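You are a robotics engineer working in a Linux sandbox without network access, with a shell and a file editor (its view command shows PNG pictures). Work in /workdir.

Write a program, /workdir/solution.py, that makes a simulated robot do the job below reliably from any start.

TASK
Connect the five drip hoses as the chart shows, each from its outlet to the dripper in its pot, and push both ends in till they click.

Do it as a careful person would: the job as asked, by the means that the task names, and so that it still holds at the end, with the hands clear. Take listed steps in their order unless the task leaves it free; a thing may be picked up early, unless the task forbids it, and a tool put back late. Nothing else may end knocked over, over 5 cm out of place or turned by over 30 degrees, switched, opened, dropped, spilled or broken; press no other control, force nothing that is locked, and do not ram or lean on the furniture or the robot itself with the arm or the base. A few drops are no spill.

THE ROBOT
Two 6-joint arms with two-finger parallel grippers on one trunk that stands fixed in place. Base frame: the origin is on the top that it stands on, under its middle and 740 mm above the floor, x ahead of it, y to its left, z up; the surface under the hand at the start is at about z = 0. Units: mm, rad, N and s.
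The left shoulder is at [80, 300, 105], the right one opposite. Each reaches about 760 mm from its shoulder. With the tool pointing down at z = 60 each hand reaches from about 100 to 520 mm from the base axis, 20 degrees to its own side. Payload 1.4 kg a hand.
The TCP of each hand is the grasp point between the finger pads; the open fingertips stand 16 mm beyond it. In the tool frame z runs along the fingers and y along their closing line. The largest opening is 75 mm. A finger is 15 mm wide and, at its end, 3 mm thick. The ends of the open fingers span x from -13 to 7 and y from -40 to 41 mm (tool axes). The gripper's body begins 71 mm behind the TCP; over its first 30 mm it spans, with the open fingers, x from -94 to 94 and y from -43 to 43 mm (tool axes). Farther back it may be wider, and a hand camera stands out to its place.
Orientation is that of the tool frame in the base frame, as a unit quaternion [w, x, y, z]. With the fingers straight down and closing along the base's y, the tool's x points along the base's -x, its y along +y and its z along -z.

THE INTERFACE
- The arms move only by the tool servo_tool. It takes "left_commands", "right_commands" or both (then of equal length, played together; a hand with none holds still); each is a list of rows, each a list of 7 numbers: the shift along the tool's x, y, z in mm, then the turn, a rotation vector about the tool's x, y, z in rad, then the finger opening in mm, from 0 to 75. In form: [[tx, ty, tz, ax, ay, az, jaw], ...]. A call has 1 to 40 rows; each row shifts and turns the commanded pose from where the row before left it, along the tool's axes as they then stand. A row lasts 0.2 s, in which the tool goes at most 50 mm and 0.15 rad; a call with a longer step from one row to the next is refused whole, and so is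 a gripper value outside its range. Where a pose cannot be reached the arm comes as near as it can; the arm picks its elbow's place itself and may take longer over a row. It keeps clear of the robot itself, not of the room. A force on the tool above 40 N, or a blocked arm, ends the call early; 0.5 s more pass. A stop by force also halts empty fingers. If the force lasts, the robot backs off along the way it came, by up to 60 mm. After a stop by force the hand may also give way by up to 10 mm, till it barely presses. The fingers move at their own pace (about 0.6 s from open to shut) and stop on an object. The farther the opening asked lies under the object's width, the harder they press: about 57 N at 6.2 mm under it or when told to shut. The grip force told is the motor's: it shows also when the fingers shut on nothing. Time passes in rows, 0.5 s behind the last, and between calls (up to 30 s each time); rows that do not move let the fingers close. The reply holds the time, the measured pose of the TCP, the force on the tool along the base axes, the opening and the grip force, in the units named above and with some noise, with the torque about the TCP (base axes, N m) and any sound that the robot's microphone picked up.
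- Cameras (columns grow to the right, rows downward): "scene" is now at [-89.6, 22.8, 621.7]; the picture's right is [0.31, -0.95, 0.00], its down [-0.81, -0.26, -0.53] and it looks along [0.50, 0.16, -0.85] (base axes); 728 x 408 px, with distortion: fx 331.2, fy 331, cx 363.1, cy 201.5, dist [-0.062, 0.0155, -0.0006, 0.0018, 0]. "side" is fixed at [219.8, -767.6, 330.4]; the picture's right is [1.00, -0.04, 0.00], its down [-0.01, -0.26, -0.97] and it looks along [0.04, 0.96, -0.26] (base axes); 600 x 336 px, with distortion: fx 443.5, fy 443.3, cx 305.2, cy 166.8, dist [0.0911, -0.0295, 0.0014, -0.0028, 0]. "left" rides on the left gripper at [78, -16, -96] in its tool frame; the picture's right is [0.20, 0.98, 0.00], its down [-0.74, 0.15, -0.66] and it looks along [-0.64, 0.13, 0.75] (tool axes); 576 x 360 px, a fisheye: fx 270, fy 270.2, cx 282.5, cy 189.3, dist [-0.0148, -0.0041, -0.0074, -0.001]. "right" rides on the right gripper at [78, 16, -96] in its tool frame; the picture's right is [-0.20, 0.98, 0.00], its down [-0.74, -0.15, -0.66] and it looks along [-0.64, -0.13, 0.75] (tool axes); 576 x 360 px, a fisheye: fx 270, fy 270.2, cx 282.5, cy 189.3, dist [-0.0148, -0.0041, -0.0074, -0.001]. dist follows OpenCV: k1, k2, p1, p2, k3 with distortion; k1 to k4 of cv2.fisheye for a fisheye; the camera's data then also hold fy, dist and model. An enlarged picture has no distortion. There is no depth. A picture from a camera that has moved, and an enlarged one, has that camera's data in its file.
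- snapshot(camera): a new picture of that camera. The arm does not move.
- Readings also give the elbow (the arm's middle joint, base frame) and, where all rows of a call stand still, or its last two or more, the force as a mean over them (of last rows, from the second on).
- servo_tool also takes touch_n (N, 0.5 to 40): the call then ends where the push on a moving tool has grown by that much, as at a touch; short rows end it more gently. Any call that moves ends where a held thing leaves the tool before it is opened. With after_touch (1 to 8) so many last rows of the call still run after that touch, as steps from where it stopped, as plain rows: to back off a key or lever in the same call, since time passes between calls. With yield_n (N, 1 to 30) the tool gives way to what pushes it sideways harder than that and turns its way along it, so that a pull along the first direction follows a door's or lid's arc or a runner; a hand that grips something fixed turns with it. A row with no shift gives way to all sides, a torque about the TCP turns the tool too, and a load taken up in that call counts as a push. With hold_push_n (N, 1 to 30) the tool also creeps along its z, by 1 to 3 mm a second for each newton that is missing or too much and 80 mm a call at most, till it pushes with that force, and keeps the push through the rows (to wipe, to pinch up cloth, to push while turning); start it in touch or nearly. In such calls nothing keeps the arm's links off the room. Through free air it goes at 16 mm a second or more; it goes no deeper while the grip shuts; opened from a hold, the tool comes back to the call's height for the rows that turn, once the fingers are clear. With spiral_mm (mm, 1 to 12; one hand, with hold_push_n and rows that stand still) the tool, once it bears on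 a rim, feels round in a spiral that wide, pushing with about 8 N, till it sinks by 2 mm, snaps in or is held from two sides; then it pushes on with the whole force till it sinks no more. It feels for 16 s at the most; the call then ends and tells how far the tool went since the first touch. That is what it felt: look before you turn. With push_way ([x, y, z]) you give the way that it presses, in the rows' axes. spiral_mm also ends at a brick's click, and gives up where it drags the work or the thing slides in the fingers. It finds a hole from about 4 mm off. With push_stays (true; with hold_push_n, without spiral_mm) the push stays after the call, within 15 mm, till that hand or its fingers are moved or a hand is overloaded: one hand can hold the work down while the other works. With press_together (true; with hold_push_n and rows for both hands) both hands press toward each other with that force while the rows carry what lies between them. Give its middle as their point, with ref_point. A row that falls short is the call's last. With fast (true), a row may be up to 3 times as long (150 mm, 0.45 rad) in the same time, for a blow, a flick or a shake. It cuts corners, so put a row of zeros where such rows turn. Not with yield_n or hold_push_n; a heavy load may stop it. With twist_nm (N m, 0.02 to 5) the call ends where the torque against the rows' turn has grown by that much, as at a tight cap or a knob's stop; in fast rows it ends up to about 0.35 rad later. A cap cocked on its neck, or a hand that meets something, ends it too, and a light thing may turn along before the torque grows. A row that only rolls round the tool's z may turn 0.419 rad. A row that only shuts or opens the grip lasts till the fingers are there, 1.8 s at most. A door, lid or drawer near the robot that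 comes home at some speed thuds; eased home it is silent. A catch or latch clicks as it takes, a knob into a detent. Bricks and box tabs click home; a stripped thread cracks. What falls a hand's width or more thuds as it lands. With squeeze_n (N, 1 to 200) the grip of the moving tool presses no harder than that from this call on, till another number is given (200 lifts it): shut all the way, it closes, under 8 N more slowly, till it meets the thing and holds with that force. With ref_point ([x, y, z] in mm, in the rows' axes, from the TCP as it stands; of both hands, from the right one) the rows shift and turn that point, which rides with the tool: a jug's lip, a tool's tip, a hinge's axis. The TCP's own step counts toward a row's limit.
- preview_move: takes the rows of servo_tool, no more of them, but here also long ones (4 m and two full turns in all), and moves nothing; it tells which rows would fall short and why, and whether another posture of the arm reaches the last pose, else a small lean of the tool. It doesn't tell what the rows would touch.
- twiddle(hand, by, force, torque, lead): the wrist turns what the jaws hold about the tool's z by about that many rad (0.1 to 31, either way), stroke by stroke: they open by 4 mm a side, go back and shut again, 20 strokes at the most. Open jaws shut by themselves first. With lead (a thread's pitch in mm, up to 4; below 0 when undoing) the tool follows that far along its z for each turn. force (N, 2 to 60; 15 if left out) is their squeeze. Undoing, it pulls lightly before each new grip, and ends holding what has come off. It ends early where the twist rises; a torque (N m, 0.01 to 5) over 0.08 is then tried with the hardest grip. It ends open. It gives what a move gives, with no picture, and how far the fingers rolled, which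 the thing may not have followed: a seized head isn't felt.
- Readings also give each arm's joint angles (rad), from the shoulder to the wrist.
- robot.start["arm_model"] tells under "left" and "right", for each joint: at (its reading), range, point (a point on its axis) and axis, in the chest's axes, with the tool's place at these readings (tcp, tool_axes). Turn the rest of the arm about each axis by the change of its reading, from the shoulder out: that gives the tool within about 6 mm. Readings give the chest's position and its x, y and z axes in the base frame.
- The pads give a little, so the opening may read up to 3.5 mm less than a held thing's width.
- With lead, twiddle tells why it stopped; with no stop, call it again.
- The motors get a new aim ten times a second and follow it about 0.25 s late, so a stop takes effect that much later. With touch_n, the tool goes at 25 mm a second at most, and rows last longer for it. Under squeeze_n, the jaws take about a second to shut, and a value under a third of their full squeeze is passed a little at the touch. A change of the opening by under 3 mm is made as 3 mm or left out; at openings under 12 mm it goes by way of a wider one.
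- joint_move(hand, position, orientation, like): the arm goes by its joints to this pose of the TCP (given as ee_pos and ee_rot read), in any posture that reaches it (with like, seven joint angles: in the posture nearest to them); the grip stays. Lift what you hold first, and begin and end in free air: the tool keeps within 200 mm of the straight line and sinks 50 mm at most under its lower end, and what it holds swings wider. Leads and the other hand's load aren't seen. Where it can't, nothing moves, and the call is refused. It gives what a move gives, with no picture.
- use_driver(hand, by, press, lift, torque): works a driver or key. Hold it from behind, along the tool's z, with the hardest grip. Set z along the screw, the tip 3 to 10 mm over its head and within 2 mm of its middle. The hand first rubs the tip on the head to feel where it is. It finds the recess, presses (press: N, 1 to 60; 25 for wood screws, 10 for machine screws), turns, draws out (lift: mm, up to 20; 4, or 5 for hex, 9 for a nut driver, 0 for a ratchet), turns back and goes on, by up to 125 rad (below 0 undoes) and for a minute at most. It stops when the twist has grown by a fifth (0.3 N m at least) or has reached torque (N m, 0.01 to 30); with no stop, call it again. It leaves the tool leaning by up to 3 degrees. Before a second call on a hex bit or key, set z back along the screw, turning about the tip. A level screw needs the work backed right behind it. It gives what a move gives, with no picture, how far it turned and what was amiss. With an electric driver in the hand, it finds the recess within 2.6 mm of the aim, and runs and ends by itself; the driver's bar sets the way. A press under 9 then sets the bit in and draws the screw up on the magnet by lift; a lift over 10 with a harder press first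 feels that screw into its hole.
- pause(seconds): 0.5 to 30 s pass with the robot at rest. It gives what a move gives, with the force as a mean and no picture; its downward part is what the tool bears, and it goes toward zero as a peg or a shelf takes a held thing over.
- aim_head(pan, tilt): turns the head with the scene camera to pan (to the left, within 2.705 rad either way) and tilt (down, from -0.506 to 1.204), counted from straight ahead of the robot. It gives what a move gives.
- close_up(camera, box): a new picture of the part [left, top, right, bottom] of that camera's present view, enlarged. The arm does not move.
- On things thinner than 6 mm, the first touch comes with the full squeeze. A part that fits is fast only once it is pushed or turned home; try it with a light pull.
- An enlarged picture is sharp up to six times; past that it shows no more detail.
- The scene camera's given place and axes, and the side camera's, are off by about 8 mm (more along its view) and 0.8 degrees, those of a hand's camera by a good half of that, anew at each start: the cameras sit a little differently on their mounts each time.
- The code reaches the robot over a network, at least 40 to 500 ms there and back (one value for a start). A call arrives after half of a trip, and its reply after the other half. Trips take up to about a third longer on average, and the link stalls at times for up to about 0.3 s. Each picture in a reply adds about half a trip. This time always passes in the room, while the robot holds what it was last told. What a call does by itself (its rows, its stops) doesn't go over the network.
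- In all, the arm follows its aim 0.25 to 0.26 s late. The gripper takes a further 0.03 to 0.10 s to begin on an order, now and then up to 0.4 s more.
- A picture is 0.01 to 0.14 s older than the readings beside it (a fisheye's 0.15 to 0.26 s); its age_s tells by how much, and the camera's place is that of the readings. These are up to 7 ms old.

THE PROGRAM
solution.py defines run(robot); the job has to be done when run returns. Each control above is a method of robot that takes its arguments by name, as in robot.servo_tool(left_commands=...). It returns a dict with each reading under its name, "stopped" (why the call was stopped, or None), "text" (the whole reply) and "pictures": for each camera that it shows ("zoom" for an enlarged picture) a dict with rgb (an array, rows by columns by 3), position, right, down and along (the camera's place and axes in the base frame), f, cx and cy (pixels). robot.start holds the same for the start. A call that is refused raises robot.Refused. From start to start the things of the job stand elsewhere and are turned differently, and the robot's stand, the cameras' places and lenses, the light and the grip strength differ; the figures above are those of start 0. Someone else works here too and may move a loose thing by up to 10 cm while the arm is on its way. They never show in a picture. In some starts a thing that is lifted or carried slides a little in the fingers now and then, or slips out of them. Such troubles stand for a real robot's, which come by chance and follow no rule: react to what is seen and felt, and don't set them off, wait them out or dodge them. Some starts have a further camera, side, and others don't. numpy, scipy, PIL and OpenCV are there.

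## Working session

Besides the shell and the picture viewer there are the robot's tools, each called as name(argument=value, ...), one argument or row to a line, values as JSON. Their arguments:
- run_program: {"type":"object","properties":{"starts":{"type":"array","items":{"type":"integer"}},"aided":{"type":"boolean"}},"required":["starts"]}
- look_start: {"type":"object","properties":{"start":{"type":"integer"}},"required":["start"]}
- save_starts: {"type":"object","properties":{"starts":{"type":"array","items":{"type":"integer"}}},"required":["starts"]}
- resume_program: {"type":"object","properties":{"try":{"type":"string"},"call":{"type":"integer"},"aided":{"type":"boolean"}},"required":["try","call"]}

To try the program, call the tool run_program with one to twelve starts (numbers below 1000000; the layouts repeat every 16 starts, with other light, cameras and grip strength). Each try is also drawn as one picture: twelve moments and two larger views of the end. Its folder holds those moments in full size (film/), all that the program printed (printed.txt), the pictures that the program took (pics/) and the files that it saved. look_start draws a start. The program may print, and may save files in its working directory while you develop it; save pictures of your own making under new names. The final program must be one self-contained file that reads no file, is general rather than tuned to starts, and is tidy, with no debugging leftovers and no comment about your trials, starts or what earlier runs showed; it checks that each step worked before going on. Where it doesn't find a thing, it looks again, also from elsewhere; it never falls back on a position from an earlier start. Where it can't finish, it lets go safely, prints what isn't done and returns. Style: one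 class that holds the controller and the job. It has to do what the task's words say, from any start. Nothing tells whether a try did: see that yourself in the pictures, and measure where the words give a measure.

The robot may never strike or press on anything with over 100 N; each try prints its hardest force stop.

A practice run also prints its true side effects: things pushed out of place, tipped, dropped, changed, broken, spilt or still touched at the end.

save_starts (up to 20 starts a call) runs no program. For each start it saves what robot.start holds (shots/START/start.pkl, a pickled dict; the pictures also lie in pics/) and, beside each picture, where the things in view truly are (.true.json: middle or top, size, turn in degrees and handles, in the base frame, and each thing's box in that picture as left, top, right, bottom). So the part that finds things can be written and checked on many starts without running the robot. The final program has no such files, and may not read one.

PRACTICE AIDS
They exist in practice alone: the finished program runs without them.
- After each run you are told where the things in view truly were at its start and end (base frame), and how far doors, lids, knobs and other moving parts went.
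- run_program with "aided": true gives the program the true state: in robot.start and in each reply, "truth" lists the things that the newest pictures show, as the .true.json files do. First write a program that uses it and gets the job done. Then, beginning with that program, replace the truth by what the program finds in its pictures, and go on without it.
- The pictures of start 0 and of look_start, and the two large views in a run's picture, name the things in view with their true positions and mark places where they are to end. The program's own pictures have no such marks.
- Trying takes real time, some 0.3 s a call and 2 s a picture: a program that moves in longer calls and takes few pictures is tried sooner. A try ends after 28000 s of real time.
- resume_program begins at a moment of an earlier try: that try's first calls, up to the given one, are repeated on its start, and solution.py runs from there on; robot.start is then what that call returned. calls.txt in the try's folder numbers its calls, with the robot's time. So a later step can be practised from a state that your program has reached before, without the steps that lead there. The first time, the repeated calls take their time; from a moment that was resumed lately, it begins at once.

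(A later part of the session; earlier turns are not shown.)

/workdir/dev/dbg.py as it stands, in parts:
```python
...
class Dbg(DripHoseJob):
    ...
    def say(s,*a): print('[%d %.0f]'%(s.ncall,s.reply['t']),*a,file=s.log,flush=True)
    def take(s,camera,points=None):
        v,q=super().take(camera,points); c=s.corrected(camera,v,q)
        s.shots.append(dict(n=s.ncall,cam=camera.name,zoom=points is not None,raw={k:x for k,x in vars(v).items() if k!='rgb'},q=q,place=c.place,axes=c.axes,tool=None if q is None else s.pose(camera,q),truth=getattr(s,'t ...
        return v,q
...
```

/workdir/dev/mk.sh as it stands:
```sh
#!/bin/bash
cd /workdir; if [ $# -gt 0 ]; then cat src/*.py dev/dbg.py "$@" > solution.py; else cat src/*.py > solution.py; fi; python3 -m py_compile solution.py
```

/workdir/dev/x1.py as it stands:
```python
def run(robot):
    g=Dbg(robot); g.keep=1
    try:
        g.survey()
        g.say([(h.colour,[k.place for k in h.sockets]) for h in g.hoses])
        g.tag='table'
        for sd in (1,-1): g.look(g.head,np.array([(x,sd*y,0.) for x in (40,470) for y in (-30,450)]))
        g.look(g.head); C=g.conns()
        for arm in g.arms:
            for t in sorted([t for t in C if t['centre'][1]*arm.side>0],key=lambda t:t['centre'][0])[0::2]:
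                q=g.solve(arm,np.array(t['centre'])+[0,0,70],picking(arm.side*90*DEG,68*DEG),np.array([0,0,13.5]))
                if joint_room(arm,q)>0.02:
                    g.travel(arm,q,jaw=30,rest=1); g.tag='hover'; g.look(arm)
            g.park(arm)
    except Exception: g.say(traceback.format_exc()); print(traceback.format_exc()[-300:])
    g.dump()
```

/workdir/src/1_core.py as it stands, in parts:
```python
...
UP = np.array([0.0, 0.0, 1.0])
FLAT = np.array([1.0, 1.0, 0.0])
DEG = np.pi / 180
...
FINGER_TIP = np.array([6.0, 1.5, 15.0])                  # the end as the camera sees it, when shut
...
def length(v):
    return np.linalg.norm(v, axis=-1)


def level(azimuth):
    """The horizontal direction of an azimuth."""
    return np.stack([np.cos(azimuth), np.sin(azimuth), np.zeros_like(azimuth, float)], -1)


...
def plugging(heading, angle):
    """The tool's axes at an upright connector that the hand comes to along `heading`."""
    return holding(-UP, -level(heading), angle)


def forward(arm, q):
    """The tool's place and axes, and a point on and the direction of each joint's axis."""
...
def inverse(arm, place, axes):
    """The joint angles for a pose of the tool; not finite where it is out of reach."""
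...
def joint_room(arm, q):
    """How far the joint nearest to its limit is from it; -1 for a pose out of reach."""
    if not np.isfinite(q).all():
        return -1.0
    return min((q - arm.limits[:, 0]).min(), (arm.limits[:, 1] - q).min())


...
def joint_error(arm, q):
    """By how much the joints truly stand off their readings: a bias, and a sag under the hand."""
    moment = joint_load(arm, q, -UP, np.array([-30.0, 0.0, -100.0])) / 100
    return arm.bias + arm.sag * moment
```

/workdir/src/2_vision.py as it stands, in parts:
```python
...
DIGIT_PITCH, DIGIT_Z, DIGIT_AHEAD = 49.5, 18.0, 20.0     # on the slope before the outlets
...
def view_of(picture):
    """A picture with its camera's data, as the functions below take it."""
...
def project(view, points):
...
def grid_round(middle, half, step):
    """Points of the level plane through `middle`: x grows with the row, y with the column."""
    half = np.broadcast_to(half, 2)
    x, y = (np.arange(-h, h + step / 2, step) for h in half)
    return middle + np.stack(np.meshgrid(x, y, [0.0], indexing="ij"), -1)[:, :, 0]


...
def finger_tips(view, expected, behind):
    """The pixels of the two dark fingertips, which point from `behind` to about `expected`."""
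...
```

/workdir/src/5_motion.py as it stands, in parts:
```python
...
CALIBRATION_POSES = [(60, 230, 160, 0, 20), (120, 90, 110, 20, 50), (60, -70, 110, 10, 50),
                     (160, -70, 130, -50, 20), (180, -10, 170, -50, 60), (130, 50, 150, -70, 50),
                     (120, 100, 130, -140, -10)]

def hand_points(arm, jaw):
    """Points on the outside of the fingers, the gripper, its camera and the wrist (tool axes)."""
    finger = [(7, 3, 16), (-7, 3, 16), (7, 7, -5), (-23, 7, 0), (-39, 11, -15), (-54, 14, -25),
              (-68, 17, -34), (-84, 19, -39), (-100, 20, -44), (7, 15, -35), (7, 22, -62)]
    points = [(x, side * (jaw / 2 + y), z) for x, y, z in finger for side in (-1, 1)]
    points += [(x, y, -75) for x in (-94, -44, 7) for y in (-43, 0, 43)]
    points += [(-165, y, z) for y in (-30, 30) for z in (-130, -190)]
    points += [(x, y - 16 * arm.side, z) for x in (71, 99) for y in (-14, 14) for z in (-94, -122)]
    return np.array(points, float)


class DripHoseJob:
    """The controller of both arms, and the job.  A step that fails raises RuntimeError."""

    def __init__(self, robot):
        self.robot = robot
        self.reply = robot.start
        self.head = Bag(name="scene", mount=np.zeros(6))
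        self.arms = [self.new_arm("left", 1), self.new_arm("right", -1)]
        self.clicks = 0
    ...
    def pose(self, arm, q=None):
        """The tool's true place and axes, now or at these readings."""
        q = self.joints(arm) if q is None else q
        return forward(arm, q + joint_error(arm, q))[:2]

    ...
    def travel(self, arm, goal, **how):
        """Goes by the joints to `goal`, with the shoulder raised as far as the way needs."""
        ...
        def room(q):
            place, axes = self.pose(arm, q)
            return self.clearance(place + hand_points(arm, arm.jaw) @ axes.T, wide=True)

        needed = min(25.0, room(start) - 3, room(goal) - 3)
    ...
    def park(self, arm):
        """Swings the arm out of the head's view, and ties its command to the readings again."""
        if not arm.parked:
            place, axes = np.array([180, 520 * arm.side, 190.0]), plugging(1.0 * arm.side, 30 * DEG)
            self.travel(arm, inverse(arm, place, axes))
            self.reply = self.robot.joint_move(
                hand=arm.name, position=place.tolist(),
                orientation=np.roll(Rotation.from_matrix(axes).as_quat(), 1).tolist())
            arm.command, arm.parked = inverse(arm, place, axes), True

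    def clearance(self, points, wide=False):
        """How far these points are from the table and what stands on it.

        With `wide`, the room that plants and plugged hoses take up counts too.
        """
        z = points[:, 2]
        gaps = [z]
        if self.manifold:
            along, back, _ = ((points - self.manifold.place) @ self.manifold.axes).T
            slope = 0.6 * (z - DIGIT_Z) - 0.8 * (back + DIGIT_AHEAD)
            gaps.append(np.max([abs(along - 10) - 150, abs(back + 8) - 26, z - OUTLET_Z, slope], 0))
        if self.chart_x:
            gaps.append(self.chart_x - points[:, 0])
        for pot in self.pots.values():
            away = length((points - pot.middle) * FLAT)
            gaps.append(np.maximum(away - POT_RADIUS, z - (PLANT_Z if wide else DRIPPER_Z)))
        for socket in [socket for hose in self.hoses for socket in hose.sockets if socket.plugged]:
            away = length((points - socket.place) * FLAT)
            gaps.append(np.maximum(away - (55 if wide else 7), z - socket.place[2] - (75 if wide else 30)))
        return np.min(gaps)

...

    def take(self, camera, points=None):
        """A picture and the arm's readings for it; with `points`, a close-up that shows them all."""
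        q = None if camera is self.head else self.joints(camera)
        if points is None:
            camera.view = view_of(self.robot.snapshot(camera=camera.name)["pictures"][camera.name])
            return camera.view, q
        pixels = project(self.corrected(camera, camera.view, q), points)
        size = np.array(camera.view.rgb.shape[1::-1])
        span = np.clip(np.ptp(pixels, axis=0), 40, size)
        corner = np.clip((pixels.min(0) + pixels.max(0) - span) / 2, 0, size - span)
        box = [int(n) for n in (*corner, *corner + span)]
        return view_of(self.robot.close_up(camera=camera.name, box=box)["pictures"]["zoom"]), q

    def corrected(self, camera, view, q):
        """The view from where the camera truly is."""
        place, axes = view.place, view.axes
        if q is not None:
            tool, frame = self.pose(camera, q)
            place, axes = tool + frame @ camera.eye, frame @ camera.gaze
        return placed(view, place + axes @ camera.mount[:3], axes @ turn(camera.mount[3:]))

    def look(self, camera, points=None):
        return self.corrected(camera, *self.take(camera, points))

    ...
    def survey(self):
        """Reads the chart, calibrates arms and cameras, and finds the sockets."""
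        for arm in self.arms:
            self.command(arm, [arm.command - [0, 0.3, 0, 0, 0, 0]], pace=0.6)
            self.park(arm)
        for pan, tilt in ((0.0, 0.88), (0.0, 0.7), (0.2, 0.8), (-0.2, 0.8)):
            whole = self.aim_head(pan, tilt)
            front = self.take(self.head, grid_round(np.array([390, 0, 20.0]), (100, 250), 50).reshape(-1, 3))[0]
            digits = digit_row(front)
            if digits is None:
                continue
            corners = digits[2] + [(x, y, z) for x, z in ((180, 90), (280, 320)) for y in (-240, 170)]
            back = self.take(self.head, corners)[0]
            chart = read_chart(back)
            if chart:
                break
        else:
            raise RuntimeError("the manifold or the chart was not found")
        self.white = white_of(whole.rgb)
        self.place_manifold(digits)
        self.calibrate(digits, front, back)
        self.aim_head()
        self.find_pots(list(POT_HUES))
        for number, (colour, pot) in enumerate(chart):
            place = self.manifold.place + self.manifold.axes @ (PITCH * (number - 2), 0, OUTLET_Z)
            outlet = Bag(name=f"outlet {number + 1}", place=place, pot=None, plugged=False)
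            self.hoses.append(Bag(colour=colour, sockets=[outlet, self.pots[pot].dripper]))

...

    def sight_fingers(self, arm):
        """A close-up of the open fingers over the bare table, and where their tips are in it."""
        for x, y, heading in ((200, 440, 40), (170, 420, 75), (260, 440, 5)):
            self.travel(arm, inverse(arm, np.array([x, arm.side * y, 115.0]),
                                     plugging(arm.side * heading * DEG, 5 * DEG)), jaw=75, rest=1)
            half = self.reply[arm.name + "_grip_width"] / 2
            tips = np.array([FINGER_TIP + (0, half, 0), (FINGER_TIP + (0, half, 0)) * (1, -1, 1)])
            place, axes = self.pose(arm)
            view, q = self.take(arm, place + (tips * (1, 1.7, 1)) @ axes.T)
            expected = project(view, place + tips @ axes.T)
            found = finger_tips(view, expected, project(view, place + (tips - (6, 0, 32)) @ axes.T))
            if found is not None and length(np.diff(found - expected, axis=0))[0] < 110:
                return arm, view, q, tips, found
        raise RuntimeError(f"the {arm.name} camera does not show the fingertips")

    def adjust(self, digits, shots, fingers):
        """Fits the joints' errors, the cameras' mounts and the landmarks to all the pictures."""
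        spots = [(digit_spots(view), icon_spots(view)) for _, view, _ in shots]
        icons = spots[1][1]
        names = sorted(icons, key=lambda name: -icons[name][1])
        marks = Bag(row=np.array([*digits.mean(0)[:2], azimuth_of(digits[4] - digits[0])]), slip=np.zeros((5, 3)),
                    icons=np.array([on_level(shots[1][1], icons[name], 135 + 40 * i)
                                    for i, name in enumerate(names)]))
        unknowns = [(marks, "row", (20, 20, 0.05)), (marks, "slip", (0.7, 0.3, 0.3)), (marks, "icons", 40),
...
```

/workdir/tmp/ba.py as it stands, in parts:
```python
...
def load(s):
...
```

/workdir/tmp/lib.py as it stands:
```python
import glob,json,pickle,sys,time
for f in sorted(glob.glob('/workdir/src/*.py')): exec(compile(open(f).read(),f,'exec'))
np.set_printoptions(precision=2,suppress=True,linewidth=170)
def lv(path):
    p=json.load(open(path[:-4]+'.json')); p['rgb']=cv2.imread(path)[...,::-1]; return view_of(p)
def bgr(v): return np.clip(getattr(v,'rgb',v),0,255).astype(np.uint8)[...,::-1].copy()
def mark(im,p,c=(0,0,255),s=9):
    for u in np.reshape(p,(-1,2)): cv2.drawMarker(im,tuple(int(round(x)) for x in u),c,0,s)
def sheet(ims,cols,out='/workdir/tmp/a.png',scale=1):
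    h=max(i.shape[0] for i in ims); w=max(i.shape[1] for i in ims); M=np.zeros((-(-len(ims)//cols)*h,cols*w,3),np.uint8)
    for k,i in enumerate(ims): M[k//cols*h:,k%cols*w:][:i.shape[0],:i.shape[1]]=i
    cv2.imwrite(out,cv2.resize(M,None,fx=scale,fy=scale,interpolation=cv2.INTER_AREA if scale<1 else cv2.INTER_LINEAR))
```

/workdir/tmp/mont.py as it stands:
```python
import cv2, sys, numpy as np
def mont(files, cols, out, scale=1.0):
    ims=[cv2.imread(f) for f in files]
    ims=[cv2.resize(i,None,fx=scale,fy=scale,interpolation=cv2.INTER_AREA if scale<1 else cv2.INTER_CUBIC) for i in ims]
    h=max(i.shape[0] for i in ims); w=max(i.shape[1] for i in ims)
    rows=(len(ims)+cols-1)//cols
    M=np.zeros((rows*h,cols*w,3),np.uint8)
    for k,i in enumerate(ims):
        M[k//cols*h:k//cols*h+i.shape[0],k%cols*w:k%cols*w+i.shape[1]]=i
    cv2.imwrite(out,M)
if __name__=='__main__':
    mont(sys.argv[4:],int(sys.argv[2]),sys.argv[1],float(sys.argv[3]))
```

View /workdir/tmp/a.png

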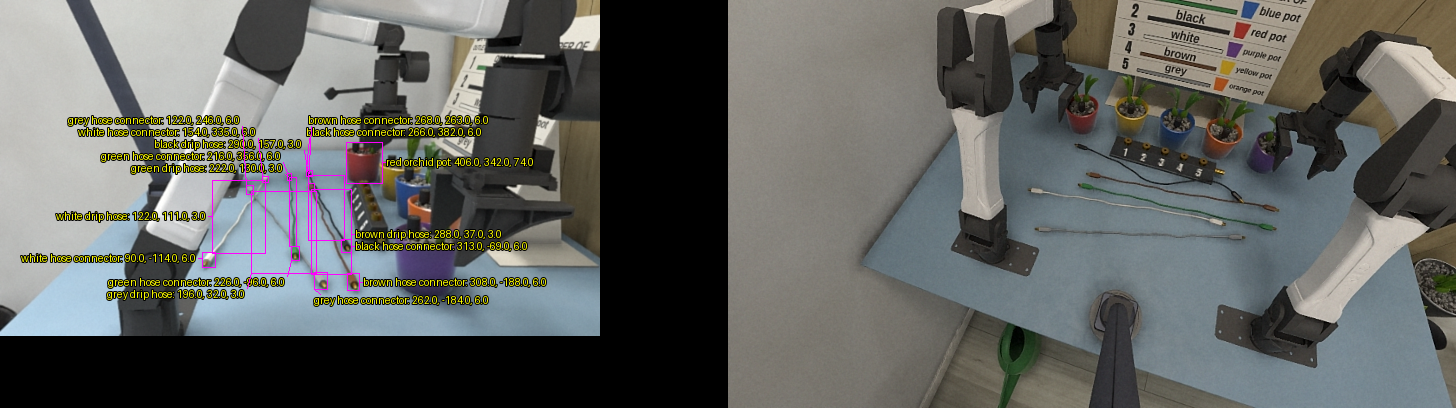

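```bash
cd /workdir && python3 - <<'EOF'
p='src/5_motion.py'; s=open(p).read()
a=s.index("def hand_points"); b=s.index("class DripHoseJob")
s=s[:a]+'''PARKED = np.array([-0.35, -0.55, 1.25, 1.35, np.pi / 2, 0.0])     # upright, out of the head's view
SIDE_ROOM = 500.0                                                 # the arms stay within this y


def arm_shape(arm, q, jaw):
    """Balls (x, y, z, radius) that stand for the fingers, gripper, camera, wrist and forearm."""
    place, axes, joints, directions = forward(arm, q + joint_error(arm, q))
    finger = [(7, 3, 16), (-7, 3, 16), (7, 7, -5), (-23, 7, 0), (-39, 11, -15), (-54, 14, -25),
              (-68, 17, -34), (-84, 19, -39), (-100, 20, -44), (7, 15, -35), (7, 22, -62)]
    hand = [(x, side * (jaw / 2 + y), z, 0) for x, y, z in finger for side in (-1, 1)]
    hand += [(x, y, -75, 0) for x in (-94, -44, 7) for y in (-43, 0, 43)]
    hand = np.array(hand + [(*arm.eye + (7, 0, -12), 18), (40, 0, -120, 8), (-44, 0, -110, 32)], float)
    hand[:, :3] = place + hand[:, :3] @ axes.T
    wrist = [joints[4] + directions[4] * arm.side * out for out in (0, 45, 90)]
    forearm = np.linspace(joints[3], joints[2], 4)
    return np.vstack([hand, np.column_stack([[*wrist, *forearm], np.full(7, 33.0)])])


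'''+s[b:]
s=s.replace('''            place, axes = self.pose(arm, q)
            return self.clearance(place + hand_points(arm, arm.jaw) @ axes.T, wide=True)
''','''            return self.clearance(arm_shape(arm, q, arm.jaw), wide=True)
''')
s=s.replace('''            place, axes = np.array([180, 520 * arm.side, 190.0]), plugging(1.0 * arm.side, 30 * DEG)
            self.travel(arm, inverse(arm, place, axes))
''','''            self.travel(arm, PARKED)
            place, axes = forward(arm, PARKED)[:2]
''').replace("arm.command, arm.parked = inverse(arm, place, axes), True","arm.command, arm.parked = PARKED, True")
s=s.replace('''    def clearance(self, points, wide=False):
        """How far these points are''','''    def clearance(self, balls, wide=False):
        """How far these balls are''')
s=s.replace('''        z = points[:, 2]
        gaps = [z]
''','''        points, z = balls[:, :3], balls[:, 2]
        gaps = [z, SIDE_ROOM + 25 - abs(points[:, 1])]
''').replace("return np.min(gaps)","return np.min(gaps - balls[:, 3])")
a=s.index("    def sight_fingers"); b=s.index("    def adjust")
s=s[:a]+'''    def sight_fingers(self, arm):
        """A close-up of the open fingers and where their tips are in it, the same on two grounds."""
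        before = []
        for x, y, heading in ((240, 330, 20), (260, 290, -15), (200, 260, -50), (240, 180, -20)):
            self.travel(arm, inverse(arm, np.array([x, arm.side * y, 190.0]),
                                     plugging(arm.side * heading * DEG, 15 * DEG)), jaw=75, rest=1)
            tip = FINGER_TIP + (0, self.reply[arm.name + "_grip_width"] / 2, 0)
            tips = np.array([tip, tip * (1, -1, 1)])
            place, axes = self.pose(arm)
            view, q = self.take(arm, place + (tips * (1, 1.7, 1)) @ axes.T)
            seen = self.corrected(arm, view, q)
            found = finger_tips(view, *[project(seen, place + (tips - back) @ axes.T)
                                        for back in (0, (6, 0, 32))])
            if found is not None:
                rays = (found - view.centre) / view.focal
                if any(abs(rays - other).max() < 0.003 for other in before):
                    return arm, view, q, tips, found
                before.append(rays)
        raise RuntimeError(f"the {arm.name} camera does not show the fingertips")

'''+s[b:]
open(p,'w').write(s)
EOF
cat > tmp/t.py <<'EOF'
exec(open('/workdir/tmp/lib.py').read())
class R_: pass
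st=pickle.load(open(f'shots/0/start.pkl','rb')); r=R_(); r.start=st; g=DripHoseJob(r)
for arm in g.arms:
    print(arm_shape(arm,PARKED,75)[-10:],forward(arm,PARKED)[0])
    for x, y, heading in ((240, 330, 20), (260, 290, -15), (200, 260, -50), (240, 180, -20)):
        q=inverse(arm, np.array([x, arm.side * y, 190.0]),plugging(arm.side * heading * DEG, 15 * DEG)); print(q,joint_room(arm,q),abs(arm_shape(arm,q,75)[:,1]).max())
    for my in (-70,90):
      for back, aside, height, heading, angle in CALIBRATION_POSES:
        q = inverse(arm, np.array([400,my,0.]) + (-back, arm.side * aside, height),plugging(arm.side * heading * DEG, angle * DEG)); B=arm_shape(arm,q,0); print('%.2f %.0f'%(joint_room(arm,q),(abs(B[:,1])+B[:,3]).max()),end=' | ')
      print()
EOF
python3 tmp/t.py
```

```text
[[114.28 302.54 380.66  18.  ]
 [118.22 321.25 426.1    8.  ]
 [162.93 337.57 496.03  32.  ]
 [116.   320.44 521.99  33.  ]
 [135.49 327.56 561.92  33.  ]
 [154.98 334.67 601.85  33.  ]
 [ 54.32 297.93 556.11  33.  ]
 [ 19.27 285.13 480.76  33.  ]
 [-15.78 272.34 405.41  33.  ]
 [-50.84 259.54 330.07  33.  ]] [235.57 364.09 406.27]
[-0.16 -0.37  1.85  1.41  1.62  0.18] 0.13010531221448152 413.173996266465
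[ 0.05 -0.31  1.81  1.38  1.52 -0.21] 0.15206833165877054 353.37579914689456
[ 0.28 -0.49  1.91  1.5   1.42 -0.58] 0.0320567142168906 333.8715400199528
[ 0.59 -0.25  1.77  1.37  1.63  0.23] 0.1679221069567125 324.64875921518023
0.39 321 | 0.39 253 | 0.22 271 | 0.27 240 | 0.97 347 | 0.99 348 | 0.14 238 | 
0.42 363 | 0.71 393 | 0.74 273 | 0.54 299 | 0.61 470 | 0.79 372 | 0.24 351 | 
[[ 113.18 -302.73  380.24   18.  ]
 [ 118.22 -321.25  426.1     8.  ]
 [ 162.93 -337.57  496.03   32.  ]
 [ 116.   -320.44  521.99   33.  ]
 [ 135.49 -327.56  561.92   33.  ]
 [ 154.98 -334.67  601.85   33.  ]
 [  54.32 -297.93  556.11   33.  ]
 [  19.27 -285.13  480.76   33.  ]
 [ -15.78 -272.34  405.41   33.  ]
 [ -50.84 -259.54  330.07   33.  ]] [ 235.57 -364.09  406.27]
[-0.16 -0.37  1.85  1.41  1.62  0.18] 0.13010531221448152 413.173996266465
[ 0.05 -0.31  1.81  1.38  1.52 -0.21] 0.15206833165877054 353.37579914689456
[ 0.28 -0.49  1.91  1.5   1.42 -0.58] 0.0320567142168906 334.96967069997663
[ 0.59 -0.25  1.77  1.37  1.63  0.23] 0.1679221069567125 324.64875921518023
0.42 343 | 0.67 380 | 0.73 256 | 0.53 284 | 0.63 462 | 0.79 379 | 0.24 341 | 
0.37 314 | 0.34 234 | -1.00 nan | 0.14 261 | 1.04 328 | 1.04 336 | 0.11 220 | 
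```

```bash
cd /workdir && dev/mk.sh dev/x1.py
```

```text
(no output)
```

run_program(
  starts=[35,71,144,156,168],
  aided=true,
)

```text
start 35: the program ran to its end; ended at 24 s after 18 calls; force stops 0; side effects: none; picture: runs/021_start35/film.png
truly, at the start (base frame, mm): green drip hose middle [276.0, -13.0, 3.0]; green hose connector middle [278.0, 213.0, 6.0], turned 179.0 degrees; green hose connector middle [273.0, -240.0, 6.0], turned -103.0 degrees; black drip hose middle [356.0, -48.0, 3.0]; black hose connector middle [352.0, 179.0, 6.0], turned -180.0 degrees; black hose connector middle [360.0, -274.0, 6.0], turned -180.0 degrees; white drip hose middle [264.0, -146.0, 3.0]; white hose connector middle [214.0, 75.0, 6.0], turned -166.0 degrees; white hose connector middle [316.0, -367.0, 6.0], turned -166.0 degrees; brown drip hose middle [300.0, -97.0, 4.0]; brown hose connector middle [318.0, 128.0, 6.0], turned 176.0 degrees; brown hose connector middle [281.0, -323.0, 6.0], turned -171.0 degrees; grey drip hose middle [217.0, -169.0, 3.0]; grey hose connector middle [177.0, 54.0, 6.0], turned -170.0 degrees; grey hose connector middle [257.0, -392.0, 6.0], turned -170.0 degrees; purple orchid pot middle [473.0, -339.0, 74.0], turned -101.0 degrees
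truly, at the end (base frame, mm): green drip hose middle [276.0, -13.0, 3.0]; green hose connector middle [278.0, 213.0, 6.0], turned 179.0 degrees; green hose connector middle [273.0, -240.0, 6.0], turned -103.0 degrees; black drip hose middle [356.0, -48.0, 3.0]; black hose connector middle [352.0, 179.0, 6.0], turned -180.0 degrees; black hose connector middle [360.0, -274.0, 6.0], turned -180.0 degrees; white drip hose middle [264.0, -146.0, 3.0]; white hose connector middle [214.0, 75.0, 6.0], turned -166.0 degrees; white hose connector middle [316.0, -367.0, 6.0], turned -166.0 degrees; brown drip hose middle [300.0, -97.0, 4.0]; brown hose connector middle [318.0, 128.0, 6.0], turned 176.0 degrees; brown hose connector middle [281.0, -323.0, 6.0], turned -171.0 degrees; grey drip hose middle [217.0, -169.0, 3.0]; grey hose connector middle [177.0, 54.0, 6.0], turned -170.0 degrees; grey hose connector middle [257.0, -392.0, 6.0], turned -170.0 degrees; red orchid pot middle [467.0, 196.0, 74.0], turned -75.0 degrees
y", line 617, in calibrate
    fingers.append(self.sight_fingers(arm))
                   ~~~~~~~~~~~~~~~~~~^^^^^
  File "solution.py", line 645, in sight_fingers
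    raise RuntimeError(f"the {arm.name} camera does not show the fingertips")
RuntimeError: the left camera does not show the fingertips

start 71: the program ran to its end; ended at 25 s after 18 calls; force stops 0; side effects: none; picture: runs/021_start71/film.png
truly, at the start (base frame, mm): green drip hose middle [323.0, -153.0, 4.0]; green hose connector middle [359.0, 69.0, 6.0], turned 172.0 degrees; green hose connector middle [296.0, -378.0, 6.0], turned 178.0 degrees; black drip hose middle [367.0, -79.0, 3.0]; black hose connector middle [371.0, 148.0, 6.0], turned 179.0 degrees; black hose connector middle [363.0, -305.0, 6.0], turned 178.0 degrees; white drip hose middle [187.0, -165.0, 3.0]; white hose connector middle [173.0, 61.0, 6.0], turned -177.0 degrees; white hose connector middle [201.0, -391.0, 6.0], turned -177.0 degrees; brown drip hose middle [331.0, -48.0, 3.0]; brown hose connector middle [331.0, 179.0, 6.0], turned 178.0 degrees; brown hose connector middle [328.0, -274.0, 6.0], turned 177.0 degrees; grey drip hose middle [206.0, -46.0, 3.0]; grey hose connector middle [190.0, 180.0, 6.0], turned -177.0 degrees; grey hose connector middle [221.0, -272.0, 6.0], turned -176.0 degrees; purple orchid pot middle [437.0, -327.0, 74.0], turned -82.0 degrees
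truly, at the end (base frame, mm): green drip hose middle [323.0, -153.0, 4.0]; green hose connector middle [359.0, 69.0, 6.0], turned 172.0 degrees; green hose connector middle [296.0, -378.0, 6.0], turned 178.0 degrees; black drip hose middle [367.0, -79.0, 3.0]; black hose connector middle [371.0, 148.0, 6.0], turned 179.0 degrees; black hose connector middle [363.0, -305.0, 6.0], turned 178.0 degrees; white drip hose middle [187.0, -165.0, 3.0]; white hose connector middle [173.0, 61.0, 6.0], turned -177.0 degrees; white hose connector middle [201.0, -391.0, 6.0], turned -177.0 degrees; brown drip hose middle [331.0, -48.0, 3.0]; brown hose connector middle [331.0, 179.0, 6.0], turned 178.0 degrees; brown hose connector middle [328.0, -274.0, 6.0], turned 177.0 degrees; grey drip hose middle [206.0, -46.0, 3.0]; grey hose connector middle [190.0, 180.0, 6.0], turned -177.0 degrees; grey hose connector middle [221.0, -272.0, 6.0], turned -176.0 degrees; red orchid pot middle [482.0, 185.0, 74.0], turned -113.0 degrees
y", line 617, in calibrate
    fingers.append(self.sight_fingers(arm))
                   ~~~~~~~~~~~~~~~~~~^^^^^
  File "solution.py", line 645, in sight_fingers
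    raise RuntimeError(f"the {arm.name} camera does not show the fingertips")
RuntimeError: the left camera does not show the fingertips

start 144: the program ran to its end; ended at 20 s after 18 calls; force stops 0; side effects: none; picture: runs/021_start144/film.png
truly, at the start (base frame, mm): green drip hose middle [222.0, 130.0, 3.0]; green hose connector middle [216.0, 356.0, 6.0], turned -179.0 degrees; green hose connector middle [226.0, -96.0, 6.0], turned -172.0 degrees; black drip hose middle [290.0, 157.0, 3.0]; black hose connector middle [266.0, 382.0, 6.0], turned -175.0 degrees; black hose connector middle [313.0, -69.0, 6.0], turned -175.0 degrees; white drip hose middle [122.0, 111.0, 3.0]; white hose connector middle [154.0, 335.0, 6.0], turned 171.0 degrees; white hose connector middle [90.0, -114.0, 6.0], turned 172.0 degrees; brown drip hose middle [288.0, 37.0, 3.0]; brown hose connector middle [268.0, 263.0, 6.0], turned -175.0 degrees; brown hose connector middle [308.0, -188.0, 6.0], turned -175.0 degrees; grey drip hose middle [196.0, 32.0, 3.0]; grey hose connector middle [122.0, 246.0, 6.0], turned -89.0 degrees; grey hose connector middle [262.0, -184.0, 6.0], turned -164.0 degrees; red orchid pot middle [406.0, 342.0, 74.0], turned -89.0 degrees
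truly, at the end (base frame, mm): green drip hose middle [222.0, 130.0, 3.0]; green hose connector middle [216.0, 356.0, 6.0], turned -179.0 degrees; green hose connector middle [226.0, -96.0, 6.0], turned -172.0 degrees; black drip hose middle [290.0, 157.0, 3.0]; black hose connector middle [266.0, 382.0, 6.0], turned -175.0 degrees; black hose connector middle [313.0, -69.0, 6.0], turned -175.0 degrees; white drip hose middle [122.0, 111.0, 3.0]; white hose connector middle [154.0, 335.0, 6.0], turned 171.0 degrees; white hose connector middle [90.0, -114.0, 6.0], turned 172.0 degrees; brown drip hose middle [288.0, 37.0, 3.0]; brown hose connector middle [268.0, 263.0, 6.0], turned -175.0 degrees; brown hose connector middle [308.0, -188.0, 6.0], turned -175.0 degrees; grey drip hose middle [196.0, 32.0, 3.0]; grey hose connector middle [122.0, 246.0, 6.0], turned -89.0 degrees; grey hose connector middle [262.0, -184.0, 6.0], turned -164.0 degrees; drip manifold middle [369.0, 70.0, 22.0], turned -93.0 degrees
y", line 617, in calibrate
    fingers.append(self.sight_fingers(arm))
                   ~~~~~~~~~~~~~~~~~~^^^^^
  File "solution.py", line 645, in sight_fingers
    raise RuntimeError(f"the {arm.name} camera does not show the fingertips")
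RuntimeError: the left camera does not show the fingertips

start 156: the program ran to its end; ended at 23 s after 18 calls; force stops 0; side effects: none; picture: runs/021_start156/film.png
truly, at the start (base frame, mm): green drip hose middle [231.0, 28.0, 3.0]; green hose connector middle [178.0, 240.0, 6.0], turned -141.0 degrees; green hose connector middle [230.0, -197.0, 6.0], turned 176.0 degrees; black drip hose middle [317.0, 57.0, 3.0]; black hose connector middle [302.0, 283.0, 6.0], turned -177.0 degrees; black hose connector middle [332.0, -169.0, 6.0], turned -177.0 degrees; white drip hose middle [174.0, -31.0, 3.0]; white hose connector middle [174.0, 195.0, 6.0], turned -177.0 degrees; white hose connector middle [176.0, -258.0, 6.0], turned 179.0 degrees; brown drip hose middle [264.0, 96.0, 3.0]; brown hose connector middle [248.0, 322.0, 6.0], turned -178.0 degrees; brown hose connector middle [280.0, -130.0, 6.0], turned -179.0 degrees; grey drip hose middle [171.0, 152.0, 3.0]; grey hose connector middle [203.0, -72.0, 6.0], turned -174.0 degrees; yellow orchid pot middle [478.0, 192.0, 74.0], turned -87.0 degrees; red orchid pot middle [391.0, 324.0, 74.0], turned -110.0 degrees
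truly, at the end (base frame, mm): green drip hose middle [231.0, 28.0, 3.0]; green hose connector middle [178.0, 240.0, 6.0], turned -141.0 degrees; green hose connector middle [230.0, -197.0, 6.0], turned 176.0 degrees; black drip hose middle [317.0, 57.0, 3.0]; black hose connector middle [302.0, 283.0, 6.0], turned -177.0 degrees; black hose connector middle [332.0, -169.0, 6.0], turned -177.0 degrees; white drip hose middle [174.0, -31.0, 3.0]; white hose connector middle [174.0, 195.0, 6.0], turned -177.0 degrees; white hose connector middle [176.0, -258.0, 6.0], turned 179.0 degrees; brown drip hose middle [264.0, 96.0, 3.0]; brown hose connector middle [248.0, 322.0, 6.0], turned -178.0 degrees; brown hose connector middle [280.0, -130.0, 6.0], turned -179.0 degrees; grey drip hose middle [171.0, 152.0, 3.0]; grey hose connector middle [203.0, -72.0, 6.0], turned -174.0 degrees; drip manifold middle [366.0, 63.0, 22.0], turned -89.0 degrees; red orchid pot middle [391.0, 324.0, 74.0], turned -110.0 degrees
y", line 617, in calibrate
    fingers.append(self.sight_fingers(arm))
                   ~~~~~~~~~~~~~~~~~~^^^^^
  File "solution.py", line 645, in sight_fingers
    raise RuntimeError(f"the {arm.name} camera does not show the fingertips")
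RuntimeError: the left camera does not show the fingertips

start 168: the program ran to its end; ended at 21 s after 18 calls; force stops 0; side effects: none; picture: runs/021_start168/film.png
truly, at the start (base frame, mm): green drip hose middle [345.0, -47.0, 3.0]; green hose connector middle [291.0, 173.0, 6.0], turned -167.0 degrees; green hose connector middle [398.0, -267.0, 6.0], turned -169.0 degrees; black drip hose middle [364.0, 21.0, 3.0]; black hose connector middle [353.0, 247.0, 6.0], turned -178.0 degrees; black hose connector middle [374.0, -205.0, 6.0], turned -108.0 degrees; white drip hose middle [210.0, 103.0, 4.0]; white hose connector middle [201.0, 328.0, 6.0], turned -174.0 degrees; white hose connector middle [235.0, -120.0, 6.0], turned -166.0 degrees; brown drip hose middle [293.0, 97.0, 3.0]; brown hose connector middle [260.0, 321.0, 6.0], turned -171.0 degrees; brown hose connector middle [326.0, -128.0, 6.0], turned -171.0 degrees; grey drip hose middle [228.0, 5.0, 3.0]; grey hose connector middle [243.0, 229.0, 6.0], turned 178.0 degrees; grey hose connector middle [208.0, -219.0, 6.0], turned 180.0 degrees; red orchid pot middle [432.0, 291.0, 74.0], turned -85.0 degrees
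truly, at the end (base frame, mm): green drip hose middle [345.0, -47.0, 3.0]; green hose connector middle [291.0, 173.0, 6.0], turned -167.0 degrees; green hose connector middle [398.0, -267.0, 6.0], turned -169.0 degrees; black drip hose middle [364.0, 21.0, 3.0]; black hose connector middle [353.0, 247.0, 6.0], turned -178.0 degrees; black hose connector middle [374.0, -205.0, 6.0], turned -108.0 degrees; white drip hose middle [210.0, 103.0, 4.0]; white hose connector middle [201.0, 328.0, 6.0], turned -174.0 degrees; white hose connector middle [235.0, -120.0, 6.0], turned -166.0 degrees; brown drip hose middle [293.0, 97.0, 3.0]; brown hose connector middle [260.0, 321.0, 6.0], turned -171.0 degrees; brown hose connector middle [326.0, -128.0, 6.0], turned -171.0 degrees; grey drip hose middle [228.0, 5.0, 3.0]; grey hose connector middle [243.0, 229.0, 6.0], turned 178.0 degrees; grey hose connector middle [208.0, -219.0, 6.0], turned 180.0 degrees; red orchid pot middle [432.0, 291.0, 74.0], turned -85.0 degrees
y", line 617, in calibrate
    fingers.append(self.sight_fingers(arm))
                   ~~~~~~~~~~~~~~~~~~^^^^^
  File "solution.py", line 645, in sight_fingers
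    raise RuntimeError(f"the {arm.name} camera does not show the fingertips")
RuntimeError: the left camera does not show the fingertips
```

```bash
cd /workdir && ls runs/021_start35/pics | grep png | tr '\n' ' '; python3 tmp/mont.py tmp/a.png 4 0.55 $(ls runs/021_start35/pics/*zoom.png | tail -4) $(ls runs/021_start144/pics/*zoom.png | tail -4)
```

```text
000_left.png 000_right.png 000_scene.png 000_side.png 010_scene.png 011_zoom.png 012_zoom.png 014_zoom.png 017_zoom.png 019_zoom.png 021_zoom.png 
```

View /workdir/tmp/a.png

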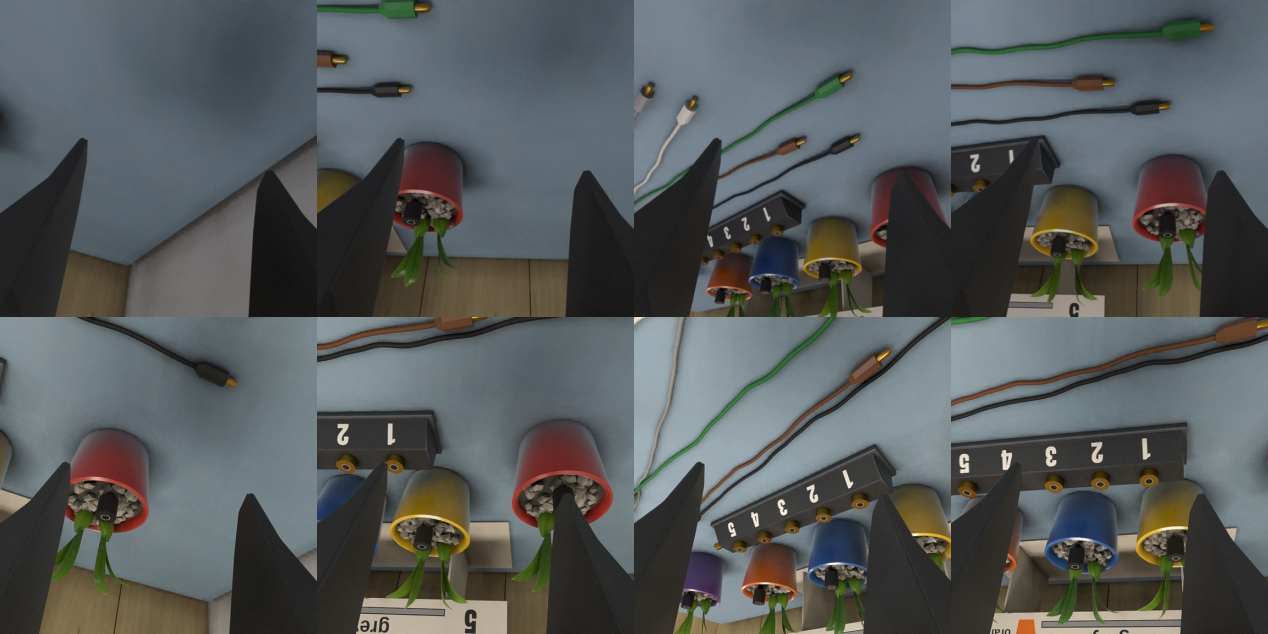

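```bash
cd /workdir && python3 - <<'EOF'
p='src/5_motion.py'; s=open(p).read()
a=s.index("    def take(self"); b=s.index("    def corrected(self")
s=s[:a]+'''    def take(self, camera, box=None):
        """A picture, or a close-up of a box in it, and the arm's readings for it."""
        q = None if camera is self.head else self.joints(camera)
        if box:
            return view_of(self.robot.close_up(camera=camera.name, box=box)["pictures"]["zoom"]), q
        camera.view = view_of(self.robot.snapshot(camera=camera.name)["pictures"][camera.name])
        return camera.view, q

    def box_round(self, camera, points):
        """The box of the camera's picture that holds all these points."""
        q = None if camera is self.head else self.joints(camera)
        pixels = project(self.corrected(camera, camera.view, q), points)
        size = np.array(camera.view.rgb.shape[1::-1])
        span = np.clip(np.ptp(pixels, axis=0), 40, size)
        corner = np.clip((pixels.min(0) + pixels.max(0) - span) / 2, 0, size - span)
        return [int(n) for n in (*corner, *corner + span)]

'''+s[b:]
s=s.replace('''        return self.corrected(camera, *self.take(camera, points))''','''        """A picture from where the camera truly is; with `points`, a close-up of them."""
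        box = None if points is None else self.box_round(camera, points)
        return self.corrected(camera, *self.take(camera, box))''')
s=s.replace('''            front = self.take(self.head, grid_round(np.array([390, 0, 20.0]), (100, 250), 50).reshape(-1, 3))[0]
''','''            corners = [(x, y, DIGIT_Z) for x in (290, 490) for y in (-250, 250)]
            front = self.take(self.head, self.box_round(self.head, corners))[0]
''').replace("back = self.take(self.head, corners)[0]","back = self.take(self.head, self.box_round(self.head, corners))[0]")
a=s.index("    def sight_fingers"); b=s.index("    def adjust")
s=s[:a]+'''    def sight_fingers(self, arm):
        """The tips of the open fingers in a close-up, cleared of what lies behind them."""
        box, pictures = None, []
        for heading in arm.side * DEG * np.array([15.0, -40.0, -70.0]):
            place = arm.base * FLAT + 200 * level(heading) + 110 * UP
            self.travel(arm, inverse(arm, place, plugging(heading, 5 * DEG)), jaw=75, rest=1)
            tip = FINGER_TIP + (0, self.reply[arm.name + "_grip_width"] / 2, 0)
            tips = np.array([tip, tip * (1, -1, 1)])
            place, axes = self.pose(arm)
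            box = box or self.box_round(arm, place + (tips * (1, 1.7, 1)) @ axes.T)
            view, q = self.take(arm, box)
            pictures.append(view.rgb)
        view.rgb = np.max(pictures, 0)
        expected, behind = (project(self.corrected(arm, view, q), place + (tips - back) @ axes.T)
                            for back in (0, (6, 0, 32)))
        found = finger_tips(view, expected, behind)
        if found is None or length(found - expected).max() > 0.25 * view.focal[0]:
            raise RuntimeError(f"the {arm.name} camera does not show the fingertips")
        return arm, view, q, tips, found

'''+s[b:]
open(p,'w').write(s)
p='dev/dbg.py'; s=open(p).read()
s=s.replace("def take(s,camera,points=None):","def take(s,camera,box=None):").replace("super().take(camera,points)","super().take(camera,box)").replace("zoom=points is not None","zoom=box is not None")
open(p,'w').write(s)
EOF
dev/mk.sh dev/x1.py
```

```text
(no output)
```

run_program(
  starts=[35],
  aided=true,
)

```text
start 35: the program ran to its end; ended at 128 s after 76 calls; force stops 0; side effects: none; picture: runs/022_start35/film.png
truly, at the start (base frame, mm): green drip hose middle [276.0, -13.0, 3.0]; green hose connector middle [278.0, 213.0, 6.0], turned 179.0 degrees; green hose connector middle [273.0, -240.0, 6.0], turned -103.0 degrees; black drip hose middle [356.0, -48.0, 3.0]; black hose connector middle [352.0, 179.0, 6.0], turned -180.0 degrees; black hose connector middle [360.0, -274.0, 6.0], turned -180.0 degrees; white drip hose middle [264.0, -146.0, 3.0]; white hose connector middle [214.0, 75.0, 6.0], turned -166.0 degrees; white hose connector middle [316.0, -367.0, 6.0], turned -166.0 degrees; brown drip hose middle [300.0, -97.0, 4.0];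 brown hose connector middle [318.0, 128.0, 6.0], turned 176.0 degrees; brown hose connector middle [281.0, -323.0, 6.0], turned -171.0 degrees; grey drip hose middle [217.0, -169.0, 3.0]; grey hose connector middle [177.0, 54.0, 6.0], turned -170.0 degrees; grey hose connector middle [257.0, -392.0, 6.0], turned -170.0 degrees; purple orchid pot middle [473.0, -339.0, 74.0], turned -101.0 degrees
truly, at the end (base frame, mm): green drip hose middle [276.0, -13.0, 3.0]; green hose connector middle [278.0, 213.0, 6.0], turned 179.0 degrees; green hose connector middle [273.0, -240.0, 6.0], turned -103.0 degrees; black drip hose middle [356.0, -48.0, 3.0]; black hose connector middle [352.0, 179.0, 6.0], turned -180.0 degrees; black hose connector middle [360.0, -274.0, 6.0], turned -180.0 degrees; white drip hose middle [264.0, -146.0, 3.0]; white hose connector middle [214.0, 75.0, 6.0], turned -166.0 degrees; white hose connector middle [316.0, -367.0, 6.0], turned -166.0 degrees; brown drip hose middle [300.0, -97.0, 4.0]; brown hose connector middle [318.0, 128.0, 6.0], turned 176.0 degrees; brown hose connector middle [281.0, -323.0, 6.0], turned -171.0 degrees; grey drip hose middle [217.0, -169.0, 3.0]; grey hose connector middle [177.0, 54.0, 6.0], turned -170.0 degrees; grey hose connector middle [257.0, -392.0, 6.0], turned -170.0 degrees; purple orchid pot middle [473.0, -339.0, 74.0], turned -101.0 degrees
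```

run_program(
  starts=[71,144,156],
  aided=true,
)

```text
start 71: the program ran to its end; ended at 132 s after 74 calls; force stops 0; side effects: none; picture: runs/023_start71/film.png
truly, at the start (base frame, mm): green drip hose middle [323.0, -153.0, 4.0]; green hose connector middle [359.0, 69.0, 6.0], turned 172.0 degrees; green hose connector middle [296.0, -378.0, 6.0], turned 178.0 degrees; black drip hose middle [367.0, -79.0, 3.0]; black hose connector middle [371.0, 148.0, 6.0], turned 179.0 degrees; black hose connector middle [363.0, -305.0, 6.0], turned 178.0 degrees; white drip hose middle [187.0, -165.0, 3.0]; white hose connector middle [173.0, 61.0, 6.0], turned -177.0 degrees; white hose connector middle [201.0, -391.0, 6.0], turned -177.0 degrees; brown drip hose middle [331.0, -48.0, 3.0]; brown hose connector middle [331.0, 179.0, 6.0], turned 178.0 degrees; brown hose connector middle [328.0, -274.0, 6.0], turned 177.0 degrees; grey drip hose middle [206.0, -46.0, 3.0]; grey hose connector middle [190.0, 180.0, 6.0], turned -177.0 degrees; grey hose connector middle [221.0, -272.0, 6.0], turned -176.0 degrees; purple orchid pot middle [437.0, -327.0, 74.0], turned -82.0 degrees
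truly, at the end (base frame, mm): green drip hose middle [323.0, -153.0, 4.0]; green hose connector middle [359.0, 69.0, 6.0], turned 172.0 degrees; green hose connector middle [296.0, -378.0, 6.0], turned 178.0 degrees; black drip hose middle [367.0, -79.0, 3.0]; black hose connector middle [371.0, 148.0, 6.0], turned 179.0 degrees; black hose connector middle [363.0, -305.0, 6.0], turned 178.0 degrees; white drip hose middle [187.0, -165.0, 3.0]; white hose connector middle [173.0, 61.0, 6.0], turned -177.0 degrees; white hose connector middle [201.0, -391.0, 6.0], turned -177.0 degrees; brown drip hose middle [331.0, -48.0, 3.0]; brown hose connector middle [331.0, 179.0, 6.0], turned 178.0 degrees; brown hose connector middle [328.0, -274.0, 6.0], turned 177.0 degrees; grey drip hose middle [206.0, -46.0, 3.0]; grey hose connector middle [190.0, 180.0, 6.0], turned -177.0 degrees; grey hose connector middle [221.0, -272.0, 6.0], turned -176.0 degrees; purple orchid pot middle [437.0, -327.0, 74.0], turned -82.0 degrees

start 144: the program ran to its end; ended at 112 s after 76 calls; force stops 0; side effects: none; picture: runs/023_start144/film.png
truly, at the start (base frame, mm): green drip hose middle [222.0, 130.0, 3.0]; green hose connector middle [216.0, 356.0, 6.0], turned -179.0 degrees; green hose connector middle [226.0, -96.0, 6.0], turned -172.0 degrees; black drip hose middle [290.0, 157.0, 3.0]; black hose connector middle [266.0, 382.0, 6.0], turned -175.0 degrees; black hose connector middle [313.0, -69.0, 6.0], turned -175.0 degrees; white drip hose middle [122.0, 111.0, 3.0]; white hose connector middle [154.0, 335.0, 6.0], turned 171.0 degrees; white hose connector middle [90.0, -114.0, 6.0], turned 172.0 degrees; brown drip hose middle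 [288.0, 37.0, 3.0]; brown hose connector middle [268.0, 263.0, 6.0], turned -175.0 degrees; brown hose connector middle [308.0, -188.0, 6.0], turned -175.0 degrees; grey drip hose middle [196.0, 32.0, 3.0]; grey hose connector middle [122.0, 246.0, 6.0], turned -89.0 degrees; grey hose connector middle [262.0, -184.0, 6.0], turned -164.0 degrees; red orchid pot middle [406.0, 342.0, 74.0], turned -89.0 degrees
truly, at the end (base frame, mm): green drip hose middle [222.0, 130.0, 3.0]; green hose connector middle [216.0, 356.0, 6.0], turned -179.0 degrees; green hose connector middle [226.0, -96.0, 6.0], turned -172.0 degrees; black drip hose middle [290.0, 157.0, 3.0]; black hose connector middle [266.0, 382.0, 6.0], turned -175.0 degrees; black hose connector middle [313.0, -69.0, 6.0], turned -175.0 degrees; white drip hose middle [122.0, 111.0, 3.0]; white hose connector middle [154.0, 335.0, 6.0], turned 171.0 degrees; white hose connector middle [90.0, -114.0, 6.0], turned 172.0 degrees; brown drip hose middle [288.0, 37.0, 3.0]; brown hose connector middle [268.0, 263.0, 6.0], turned -175.0 degrees; brown hose connector middle [308.0, -188.0, 6.0], turned -175.0 degrees; grey drip hose middle [196.0, 32.0, 3.0]; grey hose connector middle [122.0, 246.0, 6.0], turned -89.0 degrees; grey hose connector middle [262.0, -184.0, 6.0], turned -164.0 degrees; red orchid pot middle [406.0, 342.0, 74.0], turned -89.0 degrees

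start 156: the program ran to its end; ended at 101 s after 63 calls; force stops 0; side effects: none; picture: runs/023_start156/film.png
truly, at the start (base frame, mm): green drip hose middle [231.0, 28.0, 3.0]; green hose connector middle [178.0, 240.0, 6.0], turned -141.0 degrees; green hose connector middle [230.0, -197.0, 6.0], turned 176.0 degrees; black drip hose middle [317.0, 57.0, 3.0]; black hose connector middle [302.0, 283.0, 6.0], turned -177.0 degrees; black hose connector middle [332.0, -169.0, 6.0], turned -177.0 degrees; white drip hose middle [174.0, -31.0, 3.0]; white hose connector middle [174.0, 195.0, 6.0], turned -177.0 degrees; white hose connector middle [176.0, -258.0, 6.0], turned 179.0 degrees; brown drip hose middle [264.0, 96.0, 3.0]; brown hose connector middle [248.0, 322.0, 6.0], turned -178.0 degrees; brown hose connector middle [280.0, -130.0, 6.0], turned -179.0 degrees; grey drip hose middle [171.0, 152.0, 3.0]; grey hose connector middle [203.0, -72.0, 6.0], turned -174.0 degrees; yellow orchid pot middle [478.0, 192.0, 74.0], turned -87.0 degrees; red orchid pot middle [391.0, 324.0, 74.0], turned -110.0 degrees
truly, at the end (base frame, mm): green drip hose middle [231.0, 28.0, 3.0]; green hose connector middle [178.0, 240.0, 6.0], turned -141.0 degrees; green hose connector middle [230.0, -197.0, 6.0], turned 176.0 degrees; black drip hose middle [317.0, 57.0, 3.0]; black hose connector middle [302.0, 283.0, 6.0], turned -177.0 degrees; black hose connector middle [332.0, -169.0, 6.0], turned -177.0 degrees; white drip hose middle [174.0, -31.0, 3.0]; white hose connector middle [174.0, 195.0, 6.0], turned -177.0 degrees; white hose connector middle [176.0, -258.0, 6.0], turned 179.0 degrees; brown drip hose middle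 [264.0, 96.0, 3.0]; brown hose connector middle [248.0, 322.0, 6.0], turned -178.0 degrees; brown hose connector middle [280.0, -130.0, 6.0], turned -179.0 degrees; grey drip hose middle [171.0, 152.0, 3.0]; grey hose connector middle [140.0, 377.0, 6.0], turned -174.0 degrees; grey hose connector middle [203.0, -72.0, 6.0], turned -174.0 degrees; red orchid pot middle [391.0, 324.0, 74.0], turned -110.0 degrees
^^^^^^^^^^^^^^^^^^
  File "solution.py", line 465, in command
    raise RuntimeError(f"the {arm.name} arm stopped: {self.reply['stopped']}")
RuntimeError: the left arm stopped: stopped in row 19 (left hand): the arm was blocked (arm near the robot's body); the commanded pose is now the measured one
```

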